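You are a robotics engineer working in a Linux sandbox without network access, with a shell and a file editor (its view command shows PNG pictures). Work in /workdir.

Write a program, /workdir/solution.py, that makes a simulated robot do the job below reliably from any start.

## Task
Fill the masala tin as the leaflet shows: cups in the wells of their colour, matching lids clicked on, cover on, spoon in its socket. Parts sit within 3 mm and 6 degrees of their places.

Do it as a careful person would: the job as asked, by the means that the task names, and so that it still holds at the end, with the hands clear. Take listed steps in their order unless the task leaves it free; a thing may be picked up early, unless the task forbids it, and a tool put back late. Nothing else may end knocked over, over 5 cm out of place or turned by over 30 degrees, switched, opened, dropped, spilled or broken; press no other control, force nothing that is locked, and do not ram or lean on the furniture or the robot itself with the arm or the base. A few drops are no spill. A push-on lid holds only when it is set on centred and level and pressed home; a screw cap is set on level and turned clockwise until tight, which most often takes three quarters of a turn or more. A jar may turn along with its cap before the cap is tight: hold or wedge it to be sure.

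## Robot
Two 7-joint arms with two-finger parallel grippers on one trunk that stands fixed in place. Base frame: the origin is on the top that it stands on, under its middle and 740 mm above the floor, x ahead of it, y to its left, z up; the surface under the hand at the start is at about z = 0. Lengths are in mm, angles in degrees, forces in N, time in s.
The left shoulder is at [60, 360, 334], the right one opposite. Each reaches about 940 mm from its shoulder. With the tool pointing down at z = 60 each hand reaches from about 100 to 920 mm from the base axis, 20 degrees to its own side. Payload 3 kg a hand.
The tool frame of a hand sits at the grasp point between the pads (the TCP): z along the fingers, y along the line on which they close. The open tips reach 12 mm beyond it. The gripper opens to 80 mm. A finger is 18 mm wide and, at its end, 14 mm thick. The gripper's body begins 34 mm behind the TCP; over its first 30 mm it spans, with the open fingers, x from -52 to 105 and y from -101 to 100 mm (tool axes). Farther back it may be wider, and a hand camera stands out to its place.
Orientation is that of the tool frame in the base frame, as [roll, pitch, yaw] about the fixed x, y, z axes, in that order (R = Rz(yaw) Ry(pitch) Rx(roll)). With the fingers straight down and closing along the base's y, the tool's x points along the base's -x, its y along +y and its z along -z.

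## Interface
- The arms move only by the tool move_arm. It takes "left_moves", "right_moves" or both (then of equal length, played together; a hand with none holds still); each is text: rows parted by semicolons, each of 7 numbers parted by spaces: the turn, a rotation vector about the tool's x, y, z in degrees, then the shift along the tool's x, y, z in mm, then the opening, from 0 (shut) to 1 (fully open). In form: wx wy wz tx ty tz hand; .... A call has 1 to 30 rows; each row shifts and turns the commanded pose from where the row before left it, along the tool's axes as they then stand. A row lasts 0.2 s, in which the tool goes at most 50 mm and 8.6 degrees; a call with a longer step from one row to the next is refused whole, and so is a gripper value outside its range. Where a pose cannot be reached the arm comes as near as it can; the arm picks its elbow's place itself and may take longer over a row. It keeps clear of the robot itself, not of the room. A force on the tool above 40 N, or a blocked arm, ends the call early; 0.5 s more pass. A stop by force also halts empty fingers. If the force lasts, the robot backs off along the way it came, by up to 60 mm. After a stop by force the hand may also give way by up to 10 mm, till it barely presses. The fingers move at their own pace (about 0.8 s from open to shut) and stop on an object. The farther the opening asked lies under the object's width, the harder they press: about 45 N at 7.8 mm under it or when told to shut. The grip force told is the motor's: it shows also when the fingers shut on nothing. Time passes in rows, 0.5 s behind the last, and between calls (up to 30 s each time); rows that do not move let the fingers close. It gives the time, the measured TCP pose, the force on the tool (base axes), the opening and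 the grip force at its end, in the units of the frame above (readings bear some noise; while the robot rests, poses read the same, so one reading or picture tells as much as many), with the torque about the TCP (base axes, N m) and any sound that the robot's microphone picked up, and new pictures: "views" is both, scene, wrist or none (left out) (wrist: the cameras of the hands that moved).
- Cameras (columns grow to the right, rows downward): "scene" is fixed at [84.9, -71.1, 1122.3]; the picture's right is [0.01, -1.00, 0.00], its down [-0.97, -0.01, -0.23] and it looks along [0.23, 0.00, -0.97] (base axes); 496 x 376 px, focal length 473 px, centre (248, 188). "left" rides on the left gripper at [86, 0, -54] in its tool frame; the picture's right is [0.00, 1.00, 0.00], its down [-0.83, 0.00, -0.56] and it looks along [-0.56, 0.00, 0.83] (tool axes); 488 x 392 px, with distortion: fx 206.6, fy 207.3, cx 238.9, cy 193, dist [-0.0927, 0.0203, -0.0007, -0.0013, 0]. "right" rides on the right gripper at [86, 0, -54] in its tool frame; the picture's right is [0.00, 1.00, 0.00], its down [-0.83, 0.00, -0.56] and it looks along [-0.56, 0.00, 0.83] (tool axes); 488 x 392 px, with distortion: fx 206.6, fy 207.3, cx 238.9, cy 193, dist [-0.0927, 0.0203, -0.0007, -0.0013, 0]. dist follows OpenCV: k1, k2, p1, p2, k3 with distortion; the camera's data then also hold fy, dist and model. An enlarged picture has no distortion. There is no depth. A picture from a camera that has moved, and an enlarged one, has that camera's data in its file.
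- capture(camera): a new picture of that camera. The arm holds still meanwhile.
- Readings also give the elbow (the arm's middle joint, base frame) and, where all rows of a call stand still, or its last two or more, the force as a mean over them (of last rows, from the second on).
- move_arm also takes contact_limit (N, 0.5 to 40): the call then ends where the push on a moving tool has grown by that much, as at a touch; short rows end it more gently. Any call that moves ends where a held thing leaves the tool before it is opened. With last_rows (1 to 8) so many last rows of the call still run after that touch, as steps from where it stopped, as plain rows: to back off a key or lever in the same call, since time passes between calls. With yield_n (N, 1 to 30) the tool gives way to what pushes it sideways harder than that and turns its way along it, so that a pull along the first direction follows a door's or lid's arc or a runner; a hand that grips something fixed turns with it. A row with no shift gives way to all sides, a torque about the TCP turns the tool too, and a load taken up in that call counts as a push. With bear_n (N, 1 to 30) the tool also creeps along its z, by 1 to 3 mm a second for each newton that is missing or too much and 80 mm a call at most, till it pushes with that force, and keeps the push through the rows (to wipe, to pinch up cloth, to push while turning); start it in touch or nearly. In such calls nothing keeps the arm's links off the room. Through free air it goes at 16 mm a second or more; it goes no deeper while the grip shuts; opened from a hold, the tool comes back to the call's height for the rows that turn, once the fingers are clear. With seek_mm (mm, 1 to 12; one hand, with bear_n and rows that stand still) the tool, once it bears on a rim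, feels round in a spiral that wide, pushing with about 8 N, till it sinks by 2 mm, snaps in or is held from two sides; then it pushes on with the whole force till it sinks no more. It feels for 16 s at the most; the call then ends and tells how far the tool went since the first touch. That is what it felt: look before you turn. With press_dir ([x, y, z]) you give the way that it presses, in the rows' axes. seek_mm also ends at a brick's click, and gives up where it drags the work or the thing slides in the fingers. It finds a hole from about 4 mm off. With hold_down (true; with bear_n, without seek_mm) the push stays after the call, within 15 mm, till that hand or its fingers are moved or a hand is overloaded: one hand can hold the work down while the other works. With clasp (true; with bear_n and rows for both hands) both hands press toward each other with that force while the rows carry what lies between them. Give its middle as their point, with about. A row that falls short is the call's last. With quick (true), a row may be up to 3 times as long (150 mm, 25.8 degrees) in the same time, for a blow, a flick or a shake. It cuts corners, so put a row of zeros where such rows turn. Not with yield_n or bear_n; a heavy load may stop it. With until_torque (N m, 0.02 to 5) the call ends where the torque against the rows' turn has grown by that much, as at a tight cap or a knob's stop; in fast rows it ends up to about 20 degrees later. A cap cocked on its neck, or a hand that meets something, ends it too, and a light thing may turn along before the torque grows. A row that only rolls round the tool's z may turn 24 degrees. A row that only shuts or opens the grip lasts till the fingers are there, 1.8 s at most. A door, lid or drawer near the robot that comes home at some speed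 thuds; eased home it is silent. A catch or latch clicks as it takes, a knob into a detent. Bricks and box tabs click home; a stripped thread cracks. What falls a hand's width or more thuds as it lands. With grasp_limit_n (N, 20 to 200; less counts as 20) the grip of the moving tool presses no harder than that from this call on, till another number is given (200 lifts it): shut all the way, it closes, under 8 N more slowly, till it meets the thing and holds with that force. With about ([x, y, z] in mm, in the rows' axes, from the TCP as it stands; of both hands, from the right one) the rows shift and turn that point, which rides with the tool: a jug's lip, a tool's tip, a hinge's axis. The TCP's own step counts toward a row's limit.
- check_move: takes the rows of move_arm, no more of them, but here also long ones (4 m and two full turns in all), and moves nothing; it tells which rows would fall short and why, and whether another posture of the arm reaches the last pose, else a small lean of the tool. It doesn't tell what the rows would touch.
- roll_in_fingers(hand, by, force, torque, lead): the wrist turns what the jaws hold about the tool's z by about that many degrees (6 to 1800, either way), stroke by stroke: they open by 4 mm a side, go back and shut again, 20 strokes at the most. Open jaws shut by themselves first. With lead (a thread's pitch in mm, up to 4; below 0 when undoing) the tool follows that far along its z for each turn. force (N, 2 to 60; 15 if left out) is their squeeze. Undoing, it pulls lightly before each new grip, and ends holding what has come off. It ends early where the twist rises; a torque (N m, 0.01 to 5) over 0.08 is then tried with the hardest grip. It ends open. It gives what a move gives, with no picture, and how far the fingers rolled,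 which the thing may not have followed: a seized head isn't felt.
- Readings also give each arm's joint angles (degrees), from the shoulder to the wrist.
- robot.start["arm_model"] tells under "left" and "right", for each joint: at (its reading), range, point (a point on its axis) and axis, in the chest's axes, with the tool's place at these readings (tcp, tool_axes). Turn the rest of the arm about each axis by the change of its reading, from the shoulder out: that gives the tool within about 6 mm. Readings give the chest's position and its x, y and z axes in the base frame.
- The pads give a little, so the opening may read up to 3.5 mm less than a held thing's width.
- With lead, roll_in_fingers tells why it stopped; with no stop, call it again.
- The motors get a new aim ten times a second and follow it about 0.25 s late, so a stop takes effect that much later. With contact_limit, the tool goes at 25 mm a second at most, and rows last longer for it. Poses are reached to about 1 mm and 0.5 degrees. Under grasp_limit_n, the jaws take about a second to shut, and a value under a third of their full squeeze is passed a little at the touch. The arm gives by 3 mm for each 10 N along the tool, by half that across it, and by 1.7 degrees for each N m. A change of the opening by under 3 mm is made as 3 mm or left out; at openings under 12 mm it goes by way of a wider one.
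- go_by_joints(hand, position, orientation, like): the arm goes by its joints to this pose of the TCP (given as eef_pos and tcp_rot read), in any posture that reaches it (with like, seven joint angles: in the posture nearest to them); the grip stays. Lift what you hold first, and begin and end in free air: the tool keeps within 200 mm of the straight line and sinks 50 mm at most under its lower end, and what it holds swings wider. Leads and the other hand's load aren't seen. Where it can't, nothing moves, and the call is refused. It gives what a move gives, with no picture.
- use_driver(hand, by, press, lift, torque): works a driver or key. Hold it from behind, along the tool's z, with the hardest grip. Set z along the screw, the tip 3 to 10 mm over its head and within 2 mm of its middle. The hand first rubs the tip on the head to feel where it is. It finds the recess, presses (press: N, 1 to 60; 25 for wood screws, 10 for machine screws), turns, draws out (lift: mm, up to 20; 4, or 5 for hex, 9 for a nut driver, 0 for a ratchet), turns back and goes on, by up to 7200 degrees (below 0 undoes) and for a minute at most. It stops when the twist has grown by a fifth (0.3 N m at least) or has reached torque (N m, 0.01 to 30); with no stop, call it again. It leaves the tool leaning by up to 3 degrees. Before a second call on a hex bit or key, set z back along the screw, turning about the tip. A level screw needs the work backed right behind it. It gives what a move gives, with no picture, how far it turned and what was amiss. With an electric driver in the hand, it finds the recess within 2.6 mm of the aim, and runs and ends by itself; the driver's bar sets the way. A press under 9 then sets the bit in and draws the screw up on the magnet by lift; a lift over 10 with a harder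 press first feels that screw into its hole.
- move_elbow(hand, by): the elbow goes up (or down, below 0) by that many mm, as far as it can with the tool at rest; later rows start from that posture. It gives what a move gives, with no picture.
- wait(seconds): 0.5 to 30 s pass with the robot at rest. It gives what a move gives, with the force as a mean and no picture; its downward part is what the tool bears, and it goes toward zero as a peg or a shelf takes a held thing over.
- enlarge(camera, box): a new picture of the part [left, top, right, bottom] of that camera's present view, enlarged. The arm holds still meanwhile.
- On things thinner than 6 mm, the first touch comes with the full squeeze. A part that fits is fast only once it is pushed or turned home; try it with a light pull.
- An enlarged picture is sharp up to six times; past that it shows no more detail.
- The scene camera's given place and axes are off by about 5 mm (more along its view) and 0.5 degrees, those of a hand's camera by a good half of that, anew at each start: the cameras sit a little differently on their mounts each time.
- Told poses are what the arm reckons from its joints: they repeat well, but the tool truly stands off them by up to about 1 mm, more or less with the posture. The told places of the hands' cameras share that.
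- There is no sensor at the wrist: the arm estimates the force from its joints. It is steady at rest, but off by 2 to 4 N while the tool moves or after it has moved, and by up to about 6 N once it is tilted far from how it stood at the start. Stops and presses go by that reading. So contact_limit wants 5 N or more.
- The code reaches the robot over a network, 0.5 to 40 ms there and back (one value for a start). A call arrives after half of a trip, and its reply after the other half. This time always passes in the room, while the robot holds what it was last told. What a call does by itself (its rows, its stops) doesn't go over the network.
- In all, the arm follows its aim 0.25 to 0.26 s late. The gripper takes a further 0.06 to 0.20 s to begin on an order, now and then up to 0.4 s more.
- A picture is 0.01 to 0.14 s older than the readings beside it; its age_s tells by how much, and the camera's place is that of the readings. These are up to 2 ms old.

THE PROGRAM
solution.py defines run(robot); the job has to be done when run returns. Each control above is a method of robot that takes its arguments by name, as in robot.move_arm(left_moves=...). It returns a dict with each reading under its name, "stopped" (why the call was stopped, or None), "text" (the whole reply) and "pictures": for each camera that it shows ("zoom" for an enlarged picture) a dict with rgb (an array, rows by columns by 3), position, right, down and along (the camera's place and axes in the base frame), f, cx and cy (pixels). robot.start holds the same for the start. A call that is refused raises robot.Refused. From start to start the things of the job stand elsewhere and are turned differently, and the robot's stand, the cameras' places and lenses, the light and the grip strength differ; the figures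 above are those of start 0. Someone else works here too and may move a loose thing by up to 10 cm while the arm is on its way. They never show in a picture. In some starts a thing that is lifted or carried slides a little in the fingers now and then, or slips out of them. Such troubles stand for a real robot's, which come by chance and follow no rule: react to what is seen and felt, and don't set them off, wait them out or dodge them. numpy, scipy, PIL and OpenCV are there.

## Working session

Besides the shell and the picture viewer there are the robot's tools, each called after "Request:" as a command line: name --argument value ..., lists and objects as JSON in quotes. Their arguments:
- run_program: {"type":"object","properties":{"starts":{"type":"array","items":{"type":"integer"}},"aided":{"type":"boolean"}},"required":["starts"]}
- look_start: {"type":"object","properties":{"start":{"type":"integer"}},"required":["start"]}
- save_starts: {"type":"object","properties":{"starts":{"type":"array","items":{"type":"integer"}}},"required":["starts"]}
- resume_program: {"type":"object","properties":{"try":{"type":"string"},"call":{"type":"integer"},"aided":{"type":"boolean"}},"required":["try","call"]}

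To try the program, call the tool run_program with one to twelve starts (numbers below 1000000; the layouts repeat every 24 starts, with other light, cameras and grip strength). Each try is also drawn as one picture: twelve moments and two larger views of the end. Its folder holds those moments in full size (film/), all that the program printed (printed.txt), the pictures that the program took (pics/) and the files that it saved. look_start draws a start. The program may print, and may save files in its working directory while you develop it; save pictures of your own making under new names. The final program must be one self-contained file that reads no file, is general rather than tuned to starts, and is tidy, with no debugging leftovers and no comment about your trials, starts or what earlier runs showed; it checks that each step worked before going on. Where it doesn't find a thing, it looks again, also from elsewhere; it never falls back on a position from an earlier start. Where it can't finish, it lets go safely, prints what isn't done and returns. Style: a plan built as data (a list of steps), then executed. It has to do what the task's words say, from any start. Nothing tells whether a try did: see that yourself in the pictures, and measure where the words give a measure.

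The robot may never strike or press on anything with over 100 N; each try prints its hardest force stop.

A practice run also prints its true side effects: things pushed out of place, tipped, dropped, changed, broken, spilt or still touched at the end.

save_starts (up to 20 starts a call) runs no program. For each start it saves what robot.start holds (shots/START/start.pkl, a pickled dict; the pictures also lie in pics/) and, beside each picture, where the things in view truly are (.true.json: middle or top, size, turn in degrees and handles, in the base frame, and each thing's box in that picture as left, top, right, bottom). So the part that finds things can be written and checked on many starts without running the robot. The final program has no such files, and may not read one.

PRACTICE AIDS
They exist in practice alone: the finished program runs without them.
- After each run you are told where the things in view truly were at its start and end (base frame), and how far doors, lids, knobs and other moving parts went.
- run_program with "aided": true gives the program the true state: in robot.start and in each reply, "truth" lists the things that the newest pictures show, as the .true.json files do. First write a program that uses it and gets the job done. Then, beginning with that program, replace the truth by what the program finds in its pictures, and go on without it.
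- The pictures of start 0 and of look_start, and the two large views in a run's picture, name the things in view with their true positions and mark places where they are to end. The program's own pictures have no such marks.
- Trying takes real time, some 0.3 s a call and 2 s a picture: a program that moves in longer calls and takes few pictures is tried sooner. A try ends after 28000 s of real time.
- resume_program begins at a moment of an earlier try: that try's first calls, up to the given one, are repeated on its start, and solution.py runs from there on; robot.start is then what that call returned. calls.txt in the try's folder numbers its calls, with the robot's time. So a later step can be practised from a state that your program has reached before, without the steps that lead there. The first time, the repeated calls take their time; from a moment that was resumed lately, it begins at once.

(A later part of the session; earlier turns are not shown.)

```bash
cd /workdir && cat src/40_plan.py
```

```text
# ------------------------------------------------------------------- planning

HOVER, LAST_LOOK = 76.0, 30.0        # a hand looks at a thing from this far before taking it
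PARK = np.array([340.0, 500.0, 600.0, 25.0, 0.0])
SHY = 10.0                           # the robot keeps its arms this much farther apart than from itself
MIRROR = {"left": np.array([1, 1, 1, 1, 1]), "right": np.array([1, -1, 1, -1, 1])}
ALL_ROUND = np.arange(0, 360, 15)
LEANS = (0, 15, -15, 30, -30, 45, 55)
SKEWS = np.array([0, 20, -20, 40, -40])      # taken this far askew, the spoon turns into line as the fingers shut
MEETING = np.array([450.0, -20.0, 200.0, 90.0, -45.0])      # where the spoon is held out to the left hand
RETREAT = np.array([450.0, -180.0, 300.0, 30.0, 0.0])       # where the right hand goes then, to untwist
BY_THE_BOWL = Hold((BOWL_MIDDLE, 0, 0), BOWL_WIDTH, BOWL_WIDTH + 30, lean=90)


def backed(poses, distance, lowest=FREE_HEIGHT):
    """The poses drawn back along the fingers."""
    poses = poses - distance * np.concatenate([tool_axes(poses)[..., 2], np.zeros(poses.shape[:-1] + (2,))], -1)
    return raised(poses, np.maximum(lowest - poses[..., 2], 0))


def on_edge(thing, places):
    """The thing tipped either way at these places: a hand can turn it nearly upright, or from upside down onto its side."""
    height, slant = KINDS[thing.kind].on_edge
    if abs(thing.place[4]) > slant + 95:
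        height, slant = 37, 110
    return np.vstack([places + (0, 0, height, 0, side * slant) for side in (-1, 1)])


def holds_on(thing):
    """The holds by which a thing can be laid elsewhere the right way up, the plainest first."""
    kind, slant = KINDS[thing.kind], thing.place[4]
    usual = kind.hold.offset
    if thing.kind == "spoon":
        return [replace(kind.hold, offset=np.add(usual, (0, 0, lean / 30)), turn=turn, lean=lean)
                for lean in (0, 15, 30) for turn in (0, 180)]
    if thing.overturned:        # by its waist, where a lid is as wide as a cup
        return [Hold((0, 0, kind.waist) - 5 * tool_axes(np.array([0, 0, 0, 0, lean]))[:, 2], 49, 59, lean=lean)
                for lean in (slant - 15, slant - 25, slant, 50 - slant, 35 - slant)]
    return [replace(kind.hold, offset=np.add(usual, (np.clip(lean / 5, -6, 6), 0, abs(lean) / 20)), lean=lean) for lean in LEANS]


def rough_holds_on(thing):
    """The holds from straight above by which a cup or lid that lies askew can be got out of a tight spot."""
    return [Hold((0, 0, KINDS[thing.kind].waist + short), 53, opening, anyhow=True)
            for opening in (69, 62) for short in (2, 7) if thing.spice and thing.place[4] > 8]


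@dataclass
class Transfer:
    """One way to take a thing and bring it somewhere."""
    arm: Arm
    hold: Hold
    heading: float                   # the heading that the thing counts as having when it is taken
    posture: np.ndarray              # from which the hand looks at it and goes down to it
    way: np.ndarray                  # the hand's poses: lifted, on the way, over the goal, at the goal
    merit: float


class Planner:
    """Finds clear ways for one arm at a time, while the other is parked."""

    def __init__(self, arms, bench):
        self.arms, self.bench = arms, bench
        self.parked = {arm: arm.chain.postures((PARK * MIRROR[arm.side])[None], PLAIN_STYLES)[0][0] for arm in arms}
        stops = np.array([(x, y, 300, heading, 0) for x, y in ((380, -40), (400, 250), (400, 500), (290, 600))
                          for heading in range(0, 360, 60)], float)
        self.stops = {arm: arm.chain.postures(stops * MIRROR[arm.side], PLAIN_STYLES[:1])[0] for arm in arms}
        self.styles, self.margin = PLAIN_STYLES, BODY_MARGIN
        self.failed = []             # arms and grasp poses that came to nothing

    def other(self, arm):
        return next(other for other in self.arms if other is not arm)

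    def room(self, arm, *without, parked=True):
        """The room round this arm, with the other one as it stands or, for what is yet to be taken, parked."""
        other = self.other(arm)
        joints = self.parked[other] if parked and not arm.held else other.joints
        spheres = other.chain.spheres(joints[None], FULL_OPENING, other.held and other.hold.load(other.held))
        robot = np.vstack([POST_POLE, np.hstack(spheres)[0] + (0, 0, 0, SHY)])
        return Room(robot, other.chain.points[1], self.bench.columns(*without, arm.held, other.held), self.bench.leaflet, self.margin)

    def route(self, arm, goal, margin):
        """Postures through which the empty hand gets to this one, by up to two stops, or None."""
        chain, stops, ends = arm.chain, self.stops[arm], np.array([arm.joints, goal])
        berth = np.clip(self.bench.leaflet.gap(np.hstack(chain.spheres(ends, arm.opening))).min() - 20, LEAST_BERTH, WIDE_BERTH)
        room = replace(self.room(arm, parked=False), margin=margin, berth=berth)
        needed = min(0, chain.slack(ends, room, arm.opening).min() - 2)
        if chain.swing(arm.joints, goal, room, arm.opening)[0] > needed:
            return [goal]
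        firsts = np.flatnonzero(chain.swing(arm.joints, stops, room, arm.opening) > needed)
        lasts = np.flatnonzero(chain.swing(goal, stops, room, arm.opening) > needed)
        pairs = sorted(product(firsts, lasts), key=lambda pair: np.abs(
            np.diff([arm.joints, *stops[list(pair)], goal], axis=0)).max(1).sum() + 60 * (pair[0] != pair[1]))
        for first, last in pairs[:40]:
            if first == last or chain.swing(stops[first], stops[last], room, arm.opening)[0] > 0:
                return [stops[i] for i in dict.fromkeys((first, last))] + [goal]
        return None

    def is_clear(self, arm, way, thing, opening):
        """The hand can slide through these poses, by what is known now."""
        room = replace(self.room(arm, thing, parked=False), margin=0)
        return arm.chain.sweep(arm.joints, np.array([[arm.pose, *way]]), room, opening)[1][0] > -5

    def outlook(self, arm, poses, parked=True):
        """The best clear posture at one of these poses, or None."""
        joints, which = arm.chain.postures(poses, PLAIN_STYLES)
        if not len(joints):
            return None
        slack = arm.chain.slack(joints, self.room(arm, parked=parked), FULL_OPENING)
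        merit = np.where(slack > 0, np.minimum(slack, 12) - 0.5 * which - np.abs(joints[:, 2]) / 30, -np.inf)
        return joints[merit.argmax()] if slack.max() > 0 else None

    def grasps(self, arm, thing, hold, headings):
        """Clear ways down to the thing, the best first: headings, postures over it and at it, slack."""
        poses = hold.on(thing, headings)
        fresh = [not any(arm is tried and length((pose - bad)[:3]) < 20 and abs(wrap(pose[3] - bad[3])) < 50
                         and abs(pose[4] - bad[4]) < 5 for tried, bad in self.failed) for pose in poses]
        poses, headings = poses[fresh], np.asarray(headings)[fresh]
        above, which = arm.chain.postures(backed(poses, HOVER), self.styles) if len(poses) else ([], [])
        if not len(which):
            return []
        room, opening = self.room(arm, thing), hold.opening
        at, slack = arm.chain.sweep(above, np.stack([backed(poses, HOVER), poses], 1)[which], room, opening)
        slack = np.minimum(slack, arm.chain.slack(above, room, opening))
        best = {which[i]: i for i in np.argsort(slack - np.abs(above[:, 2]) / 20) if slack[i] > 0}
        ease = np.abs(above[:, 6] - arm.chain.limits[6].mean()) / 25
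        return [(headings[which[i]], above[i], at[i], slack[i]) for i in sorted(best.values(), key=lambda i: ease[i] - slack[i])]

    def carry(self, arm, thing, hold, joints, starts, goals):
        """For hands that hold the thing at the starts: the best way of each to one of the goals, and its merit."""
        chain, room, load = arm.chain, self.room(arm, thing), hold.load(thing)
        ends = hold.hand(goals)
        postures, which = chain.postures(ends, self.styles)
        good = np.unique(which[chain.slack(postures, room, hold.width + LOOSE) > 0]) if len(which) else []
        ways, merits = np.zeros((len(starts), 4, 5)), np.full(len(starts), -np.inf)
        if not len(good):
            return ways, merits
        # Each end at the heading that keeps the wrist within its turn, and for each start the least turns only.
        ends, goals = ends[good], goals[good]
        swing = bearing(ends[:, :2] - chain.base) - bearing(starts[:, None, :2] - chain.base)
        roll = (joints[:, 6, None] - chain.limits[6].mean()) * chain.sense
        turn = roll + wrap(swing) - wrap(roll + swing - (ends[:, 3] - starts[:, 3, None]))
        order = np.argsort(np.abs(turn), axis=1)
        order = order[:, np.unique(np.linspace(0, len(ends) - 1, 8).astype(int))]
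        start, end = np.repeat(np.arange(len(starts)), order.shape[1]), order.ravel()
        last = ends[end]
        last[:, 3] = starts[start, 3] + turn[start, end]
        bottoms = np.array([hold.place(pose)[2] for pose in starts])
        for rank, (height, bend) in enumerate(product(KINDS[thing.kind].heights, (None, 0.0, 0.6))):
            lifted = raised(starts[start], np.maximum(height - bottoms[start], 0))
            over = raised(last, np.maximum(height - goals[end, 2], 0))
            between = (lifted + over) / 2
            if bend is not None:
                between = lifted + bend * (over - lifted)
                between[:, 0] = np.maximum(between[:, 0], 370)
            way = np.stack([starts[start], lifted, between, over, last], 1)
            moved, rising = chain.sweep(joints[start], way[:, :2], room, hold.width)
            moved, passing = chain.sweep(moved, way[:, 1:4], room, hold.width, load)
            live = np.flatnonzero(np.minimum(rising, passing) > 0)
            if len(live):
                slack = chain.sweep(moved[live], way[live, 3:], room, hold.width + LOOSE)[1]
                slack = np.min([slack, rising[live], passing[live]], 0)
                for i, merit in zip(live, np.where(slack > 0, slack - np.abs(turn[start, end][live]) / 40 - rank, -np.inf)):
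                    if merit > merits[start[i]]:
                        ways[start[i]], merits[start[i]] = way[i, 1:], merit
            if merits.max() > 8 - rank:
                break
        return ways, merits

    def transfer(self, thing, holds, goals, arms=None):
        """The best way to bring the thing to one of the goals, or None; earlier holds are preferred."""
        askew = np.abs(np.radians(thing.place[4]) * unit(ALL_ROUND)[:, 1]) * KINDS[thing.kind].columns[0][2]
        square = SKEWS if thing.kind == "spoon" else ALL_ROUND[askew < 4.4]
        nearest = sorted(arms or self.arms, key=lambda arm: length(thing.place[:2] - arm.chain.base))
        options = []
        for (rank, hold), arm in product(enumerate(holds), nearest):
            grasps = self.grasps(arm, thing, hold, thing.place[3] + (ALL_ROUND if hold.anyhow else square))[:8]
            if grasps:
                heading, above, at, slack = map(np.array, zip(*grasps))
                ways, merits = self.carry(arm, thing, hold, at, hold.on(thing, heading), goals)
                merits += 2 * np.minimum(slack, 15) - np.arange(len(slack)) / 2 - 3 * rank
                merits -= np.abs(heading - thing.place[3]) / 4 * (thing.kind == "spoon")
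                options += [Transfer(arm, hold, heading[i], above[i], ways[i], merits[i])
                            for i in np.flatnonzero(np.isfinite(merits))]
            if any(option.merit > 33 - 3 * rank for option in options):
                break
        return max(options, key=lambda option: option.merit, default=None)

    def homeward(self, thing):
        """The best way to bring the thing straight to where it belongs (the spoon: to the other hand), or None."""
        home, holds = self.bench.home(thing), [KINDS[thing.kind].hold]
        if thing.kind != "spoon":
            return self.transfer(thing, holds, turned(home, home[3] + ALL_ROUND))
        options = [(-np.inf, None)]
        for taker in self.arms:
            meeting = MEETING * MIRROR[taker.side]
            transfer = self.transfer(thing, holds, meeting[None], [self.other(taker)])
            if transfer:
                pose = BY_THE_BOWL.hand(meeting)
                merit = self.carry(taker, thing, BY_THE_BOWL, self.outlook(taker, pose[None])[None], pose[None], home[None])[1][0]
                options.append((min(transfer.merit, 30 + merit), transfer))
        return max(options, key=lambda option: option[0])[1]

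    def onward(self, arm, goals):
        """A way on which the hand brings what it holds to one of these places, or None."""
        for margin in (BODY_MARGIN, BODY_MARGIN - 12) if len(goals) else ():
            with self.supposing(margin=margin):
                ways, merits = self.carry(arm, arm.held, arm.hold, arm.joints[None], arm.pose[None], goals)
            if np.isfinite(merits[0]):
                return ways[0]
        return None

    def resting_places(self, thing, serves):
        """Places that serve, at a few free spots on the table near the thing, some within each arm's reach."""
        leaflet, others = self.bench.leaflet, self.bench.columns(thing)
        grid = np.array(list(product(range(200, 620, 30), range(-540, 541, 30)))) + (0, leaflet.foot[1])
        headings, free = ALL_ROUND[::3], np.inf
        for along, _, radius, _ in KINDS[thing.kind].columns:
            points = grid[:, None] + along * unit(headings)
            gaps = [(length(points[..., None, :] - others[:, :2]) - others[:, 3]).min(-1),
                    leaflet.gap(at_height(at_height(points, 0), 0)) - 30, TABLE_BESIDE - np.abs(points[..., 1] - leaflet.foot[1])]
            free = np.minimum(free, np.min(gaps, 0) - radius)
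        reach = np.array([length(grid - arm.chain.base) for arm in self.arms])
        risk = sum(np.maximum(300 - length(grid - other.place[:2]), 0) for other in self.bench.known(thing) if other.lost)
        order = np.argsort(length(grid - thing.place[:2]) - 4 * np.minimum(free.max(1), 65) + 3 * risk)
        found, tried = [], []
        for handy in (reach < 660) & (reach.min(0) > 330) & (free.max(1) > 24):
            enough, most = len(found) + 2, len(tried) + 9
            for i in order[handy[order]]:
                if len(found) < enough and len(tried) < most and all(length(grid[i] - other) > 70 for other in tried):
                    tried.append(grid[i])
                    places = turned(np.r_[grid[i], HANDLE_RADIUS * (thing.kind == "spoon"), 0, 0], headings[free[i] > 24])
                    places = list(filter(serves, places)) if thing.kind == "spoon" else list(places) * serves(places[0])
                    found += [places] if places else []
        return np.array(sum(found, [])).reshape(-1, 5)

    @contextmanager
    def supposing(self, **changes):
        """Plan with another bench, other styles or another margin for a while."""
        were = {name: getattr(self, name) for name in changes}
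        vars(self).update(changes)
        try:
            yield
        finally:
            vars(self).update(were)

    def is_handy(self, thing):
        """It can be brought straight home from where it is, when its turn comes."""
        with self.supposing(bench=self.bench.finished() if thing.kind == "spoon" else self.bench):
            transfer = self.homeward(thing)
        return bool(transfer and (thing.kind != "spoon" or transfer.merit > 35))

    def aside(self, thing, anyhow=False):
        """The best way to bring a thing that is awkward to take to a place where it is not, or None."""
        holds = rough_holds_on(thing) if anyhow else holds_on(thing)
        if not holds:
            return None
        with self.supposing(bench=self.bench.without(thing)):
            goals = self.resting_places(thing, lambda place: self.is_handy(replace(thing, place=place)))
        goals = on_edge(thing, goals) if thing.overturned and not anyhow else goals
        for odd in (False, True) if len(goals) else ():
            with self.supposing(styles=PLAIN_STYLES + ODD_STYLES * odd, margin=BODY_MARGIN - 10 * odd):
                transfer = self.transfer(thing, holds, goals)
            if transfer:
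                return transfer
        return None

    def in_the_way(self, thing):
        """The loose things and open cups that stand where the fingers would go, the worst first."""
        def is_open_cup(other):
            return other.kind == "cup" and other.spice != thing.spice and not self.bench.things[f"{other.spice} lid"].home

        fingers = thing.middle[:2] + 35 * unit(thing.place[3] + np.array([90, -90]))
        gaps = {other: min(length(fingers - (x, y)).min() - radius for x, y, _, radius, _ in other.columns())
                for other in self.bench.known(thing, self.bench.tin) if not other.home or is_open_cup(other)}
        return sorted((other for other in gaps if gaps[other] < 40), key=gaps.get)

    def put_away(self, arm):
        """A way on which the hand brings what it holds to a free spot on the table; failing that, straight down."""
        thing = arm.held
        thing.place = arm.hold.place(arm.measured)

        def way_to(places):
            return self.onward(arm, on_edge(thing, places) if abs(arm.hold.lean) > LYING else places)

        way = way_to(self.resting_places(thing, lambda place: thing.kind != "spoon" or way_to(place[None]) is not None))
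        return np.array([arm.pose, raised(arm.pose, -thing.place[2])]) if way is None else way
```

```bash
cd /workdir && cat src/70_job.py
```

```text
# -------------------------------------------------------------------- the job

# Rounds of places to look at the table from, for the left hand: x, y, z, the headings that will do, pitch.
SURVEYS = [
    [(410, 130, 340, (0,), 0), (410, 130, 340, (0,), 34), (410, 480, 340, (0,), 34)],
    [(x, y, 260, (180, 135, 225, 90, 270, 0), 0) for x, y in ((250, 100), (250, 600), (480, 350), (480, 0))],
    [(x, y, 200, (270, 90, 315, 45, 180, 0), 15) for x, y in ((200, 50), (350, 300), (450, 560), (200, 620), (450, 100))],
]
# Where the spoon is tried on its socket, ahead of the aim and beside it: it is least sure along the camera's line of sight.
SOCKET_TRIES = ((0, 0), (2.3, 0), (-2.3, 0), (4.6, 0), (-4.6, 0), (1.2, 2), (1.2, -2))
TOUCH = 8.0                          # N at which a careful descent ends
ATTEMPTS = 10


def outlooks(point, heading, height):
    """Poses from which a hand's camera looks down at a point from about this side, the best first."""
    return [(*(point[:2] - 20 * unit(heading + turn)), height + rise, heading + turn, 0)
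            for rise in (0, 50, 100) for turn in (0, 20, -20)]


class Job:
    """The steps of the plan, and the moves that they are made of."""

    def __init__(self, robot):
        self.arms = [Arm(robot, side) for side in SIDES]
        self.bench = Bench()
        self.planner = Planner(self.arms, self.bench)
        self.eyes = Eyes(self.arms, self.bench)
        self.due = []                # the things whose turn has come, the latest first

    # ---- getting about with an empty hand

    def travel(self, arm, goal):
        """Go to this posture: if need be after rising, and at a pinch leaving it to the robot to keep clear of itself."""
        for margin, rise in product((BODY_MARGIN, -BODY_MARGIN), (0, 50, 100, 100, 150)):
            if rise and self.planner.is_clear(arm, [raised(arm.pose, rise)], None, arm.opening):
                arm.slide(raised(arm.pose, rise))
            route = self.planner.route(arm, goal, margin)
            if route:
                for posture in route:
                    arm.swing(posture)
                return
        raise Trouble(f"no clear way for the {arm.side} arm")

    def park(self, arm):
        if np.abs(arm.joints - self.planner.parked[arm]).max() > 10:
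            self.travel(arm, self.planner.parked[arm])

    def go(self, arm, posture):
        self.park(self.planner.other(arm))
        self.travel(arm, posture)

    def stand_at(self, arm, poses):
        """Go to the best of these poses; tells whether one could be reached."""
        posture = self.planner.outlook(arm, np.array(poses, float))
        if posture is not None:
            self.go(arm, posture)
        return posture is not None

    def survey(self, stations):
        views = []
        for arm in self.arms:
            self.park(self.planner.other(arm))
            arm.fingers(FULL_OPENING)
            views += [self.eyes.look(arm) for x, y, z, headings, pitch in stations
                      if self.stand_at(arm, [(x, y, z, heading, pitch) * MIRROR[arm.side] for heading in headings])]
        return views

    def look_round(self, arm, point, headings=(0, 90, 180, 270), height=130):
        """Views of a point from these sides."""
        arm.fingers(FULL_OPENING)
        return [self.eyes.look(arm) for heading in headings if self.stand_at(arm, outlooks(point, heading, height))]

    def study_tin(self):
        """Look at the tin from all sides with both cameras; gives those views."""
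        views = [view for arm in self.arms for view in self.look_round(arm, self.bench.tin.place)]
        self.eyes.calibrate(views)
        self.eyes.find_socket(views)
        return views

    def look_near(self, thing):
        """Look for a round thing about where it was last known to be, and once more if it shows off to the side."""
        for height in (170, 140):
            spot, views = thing.place, []
            for arm in sorted(self.arms, key=lambda arm: abs(length(spot[:2] - arm.chain.base) - 450)):
                if len(views) < 3:
                    views += self.look_round(arm, spot, height=height)
            thing.lost = len(views) < 2 or not self.eyes.find_fallen(views, thing)
            if thing.lost or not thing.place[2] or length((thing.place - spot)[:2]) < 30:
                return

    def find_lost(self):
        """Look for what is lost, from more and more places."""
        for thing in self.bench.lost():
            if thing.place is not None and thing.kind in ("cup", "lid", "cover"):
                self.look_near(thing)
        for stations in SURVEYS:
            lost = self.bench.lost()
            if lost:
                self.eyes.find(self.survey(stations))
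            if self.bench.tin in lost and not self.bench.tin.lost:
                self.study_tin()
        if self.bench.lost():
            raise Trouble(f"not found: {', '.join(thing.name for thing in self.bench.lost())}")

    # ---- taking and leaving things

    def approach(self, arm, thing, pose):
        if arm.slide(pose, touch=TOUCH) and length((arm.measured - pose)[:3]) > 3:
            thing.lost = True
            raise Trouble(f"the hand met something over the {thing.name}")

    def take(self, thing, transfer):
        """Look at the thing from close by, grip it and lift it; gives the rest of the way."""
        arm, hold, headings = transfer.arm, transfer.hold, [transfer.heading]
        self.planner.failed.append((arm, hold.on(thing, headings)[0]))
        self.park(self.planner.other(arm))
        arm.fingers(hold.opening)
        self.go(arm, transfer.posture)
        self.eyes.review(self.eyes.look_closely(arm, thing.middle, KINDS[thing.kind].zoom), thing)

        grasp, way = arm.unwound(hold.on(thing, headings)[0]), arm.unwound(transfer.way)
        way[0, [0, 1, 3, 4]] = grasp[[0, 1, 3, 4]]
        descent = [backed(grasp, HOVER), grasp]
        if not self.planner.is_clear(arm, descent, thing, hold.opening) or not arm.in_reach([*descent, *way[:-1]]):
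            raise Trouble(f"no room to take the {thing.name} that way")
        arm.slide(descent[0])
        arm.way_out = descent[0]
        self.approach(arm, thing, backed(grasp, LAST_LOOK, 0))
        if not self.eyes.confirm([self.eyes.look(arm)], thing, 5):
            raise Trouble(f"the {thing.name} isn't where it was")
        place = hold.facing(thing, headings)[0]
        self.approach(arm, thing, arm.unwound(hold.hand(place)))
        if thing.kind == "spoon" and abs(wrap(place[3] - thing.place[3])) > 8:      # turn it into line, and let it settle
            arm.fingers(0)
            arm.fingers(hold.width + LOOSE)
        if not arm.grip(thing, place, hold):
            thing.lost = True
            raise Trouble(f"the {thing.name} wasn't between the fingers")
        self.planner.failed.pop()
        arm.slide(way[0], shift=25)
        return way[1:]

    def let_go(self, arm):
        thing, arm.held = arm.held, None
        thing.place = arm.hold.place(arm.measured)
        arm.way_out = raised(arm.pose, max(30, FREE_HEIGHT - arm.pose[2]))
        arm.fingers(round(arm.width + LOOSE))
        arm.withdraw()

    def hand_over(self, giver):
        """The other hand takes the spoon by its bowl, so that it can hang straight down; gives that arm and its way on."""
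        spoon, taker = giver.held, self.planner.other(giver)
        spoon.place = giver.hold.place(giver.measured)
        posture = self.planner.outlook(taker, backed(BY_THE_BOWL.hand(spoon.place), HOVER)[None], parked=False)
        if posture is None:
            raise Trouble("no room to hand the spoon over")
        views = self.eyes.look_closely(giver, spoon.place[:3], 1.5)[1:]
        taker.fingers(BY_THE_BOWL.opening)
        self.travel(taker, posture)
        taker.way_out = taker.pose
        face_down = self.eyes.in_hand(views + self.eyes.look_closely(taker, spoon.middle, 2.5), giver)
        if taker.slide(taker.unwound(BY_THE_BOWL.hand(spoon.place)), touch=TOUCH) or not taker.grip(spoon, spoon.place, BY_THE_BOWL):
            raise Trouble("the spoon's bowl wasn't between the fingers")
        giver.held = None
        giver.fingers(giver.hold.opening)
        with suppress(Trouble):      # as far as it reaches
            giver.slide(backed(giver.pose, 130), shift=20)
            retreat = giver.unwound(RETREAT * MIRROR[taker.side])
            if self.planner.is_clear(giver, [retreat], None, giver.opening):
                giver.slide(retreat)
        self.park(giver)
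        home = self.bench.home(spoon)
        way = self.planner.onward(taker, turned(home, [home[3] + 180 * face_down]))
        if way is None:
            raise Trouble("no way on with the spoon")
        return taker, way

    def set_down(self, arm, way):
        """Bring what the hand holds along the way to its end, and leave it on the table there."""
        thing, goal = arm.held, way[-1]
        arm.slide(*way[:-1])
        if not arm.slide(raised(goal, 12), shift=5, touch=TOUCH):
            arm.slide(raised(goal, -5), shift=3, touch=6)
        self.let_go(arm)
        thing.lost = thing.place[2] > 25 or abs(thing.place[4]) > 40 or arm.hold.anyhow
        thing.place[[2, 4]] = HANDLE_RADIUS * (thing.kind == "spoon"), 0

    def shift_aside(self, thing):
        """Lay a thing elsewhere, or else a loose one that hems it in; failing that, take it anyhow, or a cup out of its well."""
        near = self.planner.in_the_way(thing)
        for mover, anyhow in [(thing, False), *((other, False) for other in near if not other.home),
                              (thing, True), *((other, False) for other in near if other.home)]:
            transfer = self.planner.aside(mover, anyhow)
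            if transfer:
                mover.home = False
                self.set_down(transfer.arm, self.take(mover, transfer))
                self.planner.failed.clear()
                return
        self.planner.failed.clear()
        raise Trouble(f"no way to take the {thing.name}")

    def fetch(self, thing):
        """Take a thing so that it can be brought home; gives the arm and the rest of its way."""
        for _ in range(6):
            self.find_lost()
            transfer = self.planner.homeward(thing)
            if transfer:
                break
            self.shift_aside(thing)
        else:
            raise Trouble(f"no way to bring the {thing.name} home")
        arm, way = transfer.arm, self.take(thing, transfer)
        if thing.kind != "spoon":
            return arm, way
        arm.slide(*way)
        return self.hand_over(arm)

    # ---- seating things

    def aim(self, arm):
        """With the thing held over its seat, look at both; gives the hand's pose that seats it."""
        thing, tin = arm.held, self.bench.tin
        heading = arm.hold.place(arm.measured)[3]
        seat = raised(self.bench.home(thing), KINDS[thing.kind].entry)
        views = self.eyes.look_closely(arm, (seat[:3] + arm.hold.place(arm.measured)[:3]) / 2, min(2.2, KINDS[thing.kind].zoom))
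        self.eyes.in_hand(views, arm)
        if not self.eyes.confirm(views, tin):
            raise Trouble("the tin isn't where it was")
        goal = turned(self.bench.home(thing), [heading])[0]
        if thing.kind == "lid":
            cup = self.bench.things[f"{thing.spice} cup"]
            sight = self.eyes.sight(views, cup).search((3, 3, 0, 0, 0)).refine((2, 2, 1, 0, 0))
            goal[:2] = (goal[:2] + sight.place[:2]) / 2
        elif thing.kind == "spoon":
            goal[:2] += self.eyes.sight(views, tin, shape="socket").refine((2, 2, 0, 0, 0)).place[:2] - tin.place[:2]
        return arm.hold.hand(goal)

    def lower_in(self, arm, goal):
        """Bring a round thing down into its seat, feeling for it if need be; tells whether it went home."""
        entry, lid = KINDS[arm.held.kind].entry, arm.held.kind == "lid"
        if arm.slide(raised(goal, entry + 4), shift=5, touch=TOUCH) and arm.measured[2] > goal[2] + entry + 6:
            return False
        arm.settle(raised(goal, entry + 4))
        arm.snapped = False
        arm.slide(raised(goal, -3), shift=2.5, touch=TOUCH)
        for force, seek in [(28, 5)] if lid else [(TOUCH, None), (12, 5)]:
            if arm.measured[2] > goal[2] + 3:
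                arm.press(force, seek)
        for force in (28, 30):
            if lid and not arm.snapped and arm.measured[2] < goal[2] + 3:
                arm.press(force)
        return arm.snapped if lid else arm.measured[2] < goal[2] + 3

    def stand_in(self, arm, goal):
        """Try the spoon on its socket, here and round about, so lightly that it won't turn in the fingers."""
        entry = KINDS["spoon"].entry
        for ahead, aside in SOCKET_TRIES:
            over = goal + (*ahead * unit(goal[3]) + aside * unit(goal[3] + 90), entry + 8, 0, 0)
            if arm.slide(over, shift=5, touch=TOUCH):
                break
            arm.settle(over)
            arm.slide(raised(over, -entry - 11), shift=1.5, touch=6)
            if goal[2] + 6 < arm.measured[2] < goal[2] + entry - 10:
                arm.press(10)
            if arm.measured[2] < goal[2] + 9:
                return True
            arm.slide(over, shift=10)
        return False

    def is_home(self, views, thing):
        sight = self.eyes.sight(views, thing).search((3, 3, 0, 0, 0)).refine((2, 2, 0, 0, 0))
        return sight.score > DOUBTFUL and length((sight.place - thing.place)[:2]) < 5.5

    def bring_home(self, thing):
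        arm, way = self.fetch(thing)
        arm.slide(*way[:-1])
        for _ in range(1 if thing.kind == "spoon" else 3):
            goal = self.aim(arm)
            over = np.r_[goal[:2], way[-2, 2], goal[3:]]
            arm.slide(over, shift=20)
            if (self.stand_in if thing.kind == "spoon" else self.lower_in)(arm, goal):
                break
            arm.slide(over, shift=10)
        else:
            raise Trouble(f"the {thing.name} wouldn't go home")
        self.let_go(arm)
        thing.home = True
        self.bench.put(thing, self.bench.home(thing))
        if not self.is_home([self.eyes.look(arm)], thing):
            views = self.look_round(arm, thing.place)
            if not (self.eyes.confirm(views, self.bench.tin, 12) and self.is_home(views, thing)):
                thing.home, thing.lost = False, True
                raise Trouble(f"the {thing.name} doesn't sit right")

    # ---- the steps

    def draw_back(self):
        for arm in self.arms:
            arm.slide(np.array([min(arm.pose[0], 440), arm.pose[1], 340, 0, 0]))

    def study(self):
        """Find the leaflet and the tin, calibrate both cameras on the tin, then find all the parts."""
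        views = self.survey(SURVEYS[0])
        self.eyes.find_leaflet(views)
        self.eyes.find(views, ("cover", "tin"))
        if self.bench.tin.lost:
            raise Trouble("the tin wasn't found")
        close = self.study_tin()
        self.eyes.read_wells(close)
        self.bench.things["cover"].lost = True
        self.eyes.find(views + close[::2])
        self.find_lost()

    def lay_ready(self, name):
        """Lay a thing where it can still be taken when the tin is full."""
        thing = self.bench.things[name]
        self.find_lost()
        transfer = None if self.planner.is_handy(thing) else self.planner.aside(thing)
        if transfer:
            self.set_down(transfer.arm, self.take(thing, transfer))

    def seat(self, name):
        """Bring a thing home, and after it any that had to make room."""
        self.due.insert(0, self.bench.things[name])
        while missing := [thing for thing in self.due if not thing.home]:
            self.bring_home(missing[0])

    def square_up(self, name):
        """Look at the standing spoon's bowl from two sides, and turn it in its socket till it faces the right way."""
        spoon = self.bench.things[name]
        self.seat(name)
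        arm, home = min(self.arms, key=lambda arm: length((arm.measured - spoon.place)[:2])), self.bench.home(spoon)
        bowl = BY_THE_BOWL.hand(home)
        arm.fingers(BY_THE_BOWL.opening)
        for _ in range(3):
            views = [self.eyes.look_closely(arm, bowl[:3], 4)[1] for side in (45, -45)
                     if self.stand_at(arm, outlooks(bowl, bowl[3] + side, 140))]
            if not views:
                return
            sight = max((Sight(views, "bowl", place).search((1.5, 1.5, 1.5, 0, 0)).refine((2, 2, 2, 6, 1))
                         for place in turned(home, home[3] + np.arange(-32, 33, 4))), key=lambda sight: sight.score)
            grasp, turn = BY_THE_BOWL.hand(sight.place) * (1, 1, 1, 1, 0), home[3] - sight.place[3]
            if sight.score < DOUBTFUL or abs(turn) < 3 or not self.stand_at(arm, [raised(grasp, 46)]):
                return
            arm.way_out = arm.pose
            if not arm.slide(arm.unwound(grasp), touch=TOUCH) and arm.grip(spoon, sight.place, BY_THE_BOWL):
                spoon.home = False
                arm.slide(arm.pose + (0, 0, 0, turn, 0))
                self.let_go(arm)
                spoon.home = True
            arm.withdraw()
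            arm.fingers(BY_THE_BOWL.opening)

    def clear_away(self):
        for arm in self.arms:
            self.park(arm)

    # ---- when a step has failed

    def recover(self):
        """Leave both hands empty and in free air."""
        for arm in self.arms:
            if arm.slipped:
                thing, arm.held = arm.held, None
                thing.place, thing.lost = np.r_[arm.measured[:2], 0, 0, 0], True
                arm.way_out = raised(arm.pose, max(10, 150 - arm.pose[2]))
            arm.withdraw()
        for arm in self.arms:
            if arm.held:
                with suppress(Trouble):
                    self.park(self.planner.other(arm))
                self.set_down(arm, self.planner.put_away(arm))


LEAFLET_CUPS = ("masala", "fennel", "chilli", "turmeric", "coriander", "cumin", "mustard")
LEAFLET_LIDS = ("fennel", "chilli", "turmeric", "masala", "coriander", "cumin", "mustard")

PLAN = [
    ("draw the hands back", Job.draw_back),
    ("find the parts", Job.study),
    ("lay the spoon ready", Job.lay_ready, "spoon"),
    *((f"{spice} cup into its well", Job.seat, f"{spice} cup") for spice in LEAFLET_CUPS),
    *((f"{spice} lid onto its cup", Job.seat, f"{spice} lid") for spice in LEAFLET_LIDS),
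    ("cover onto the tin", Job.seat, "cover"),
    ("spoon into its socket", Job.seat, "spoon"),
    ("spoon facing as shown", Job.square_up, "spoon"),
    ("hands clear", Job.clear_away),
]


def attempt(job, title, step, *arguments):
    """Do a step, trying again after trouble; tells whether it got done."""
    for _ in range(ATTEMPTS):
        try:
            job.recover()
            step(job, *arguments)
            return True
        except Trouble as trouble:
            print(f"{title}: {trouble}")
    return False


def run(robot):
    job = Job(robot)
    for done, step in enumerate(PLAN):
        if not attempt(job, *step):
            attempt(job, "hands clear", Job.clear_away)
            print("Not done:", "; ".join(title for title, *_ in PLAN[done:]))
            return
    print("The masala tin is filled and closed.")
```

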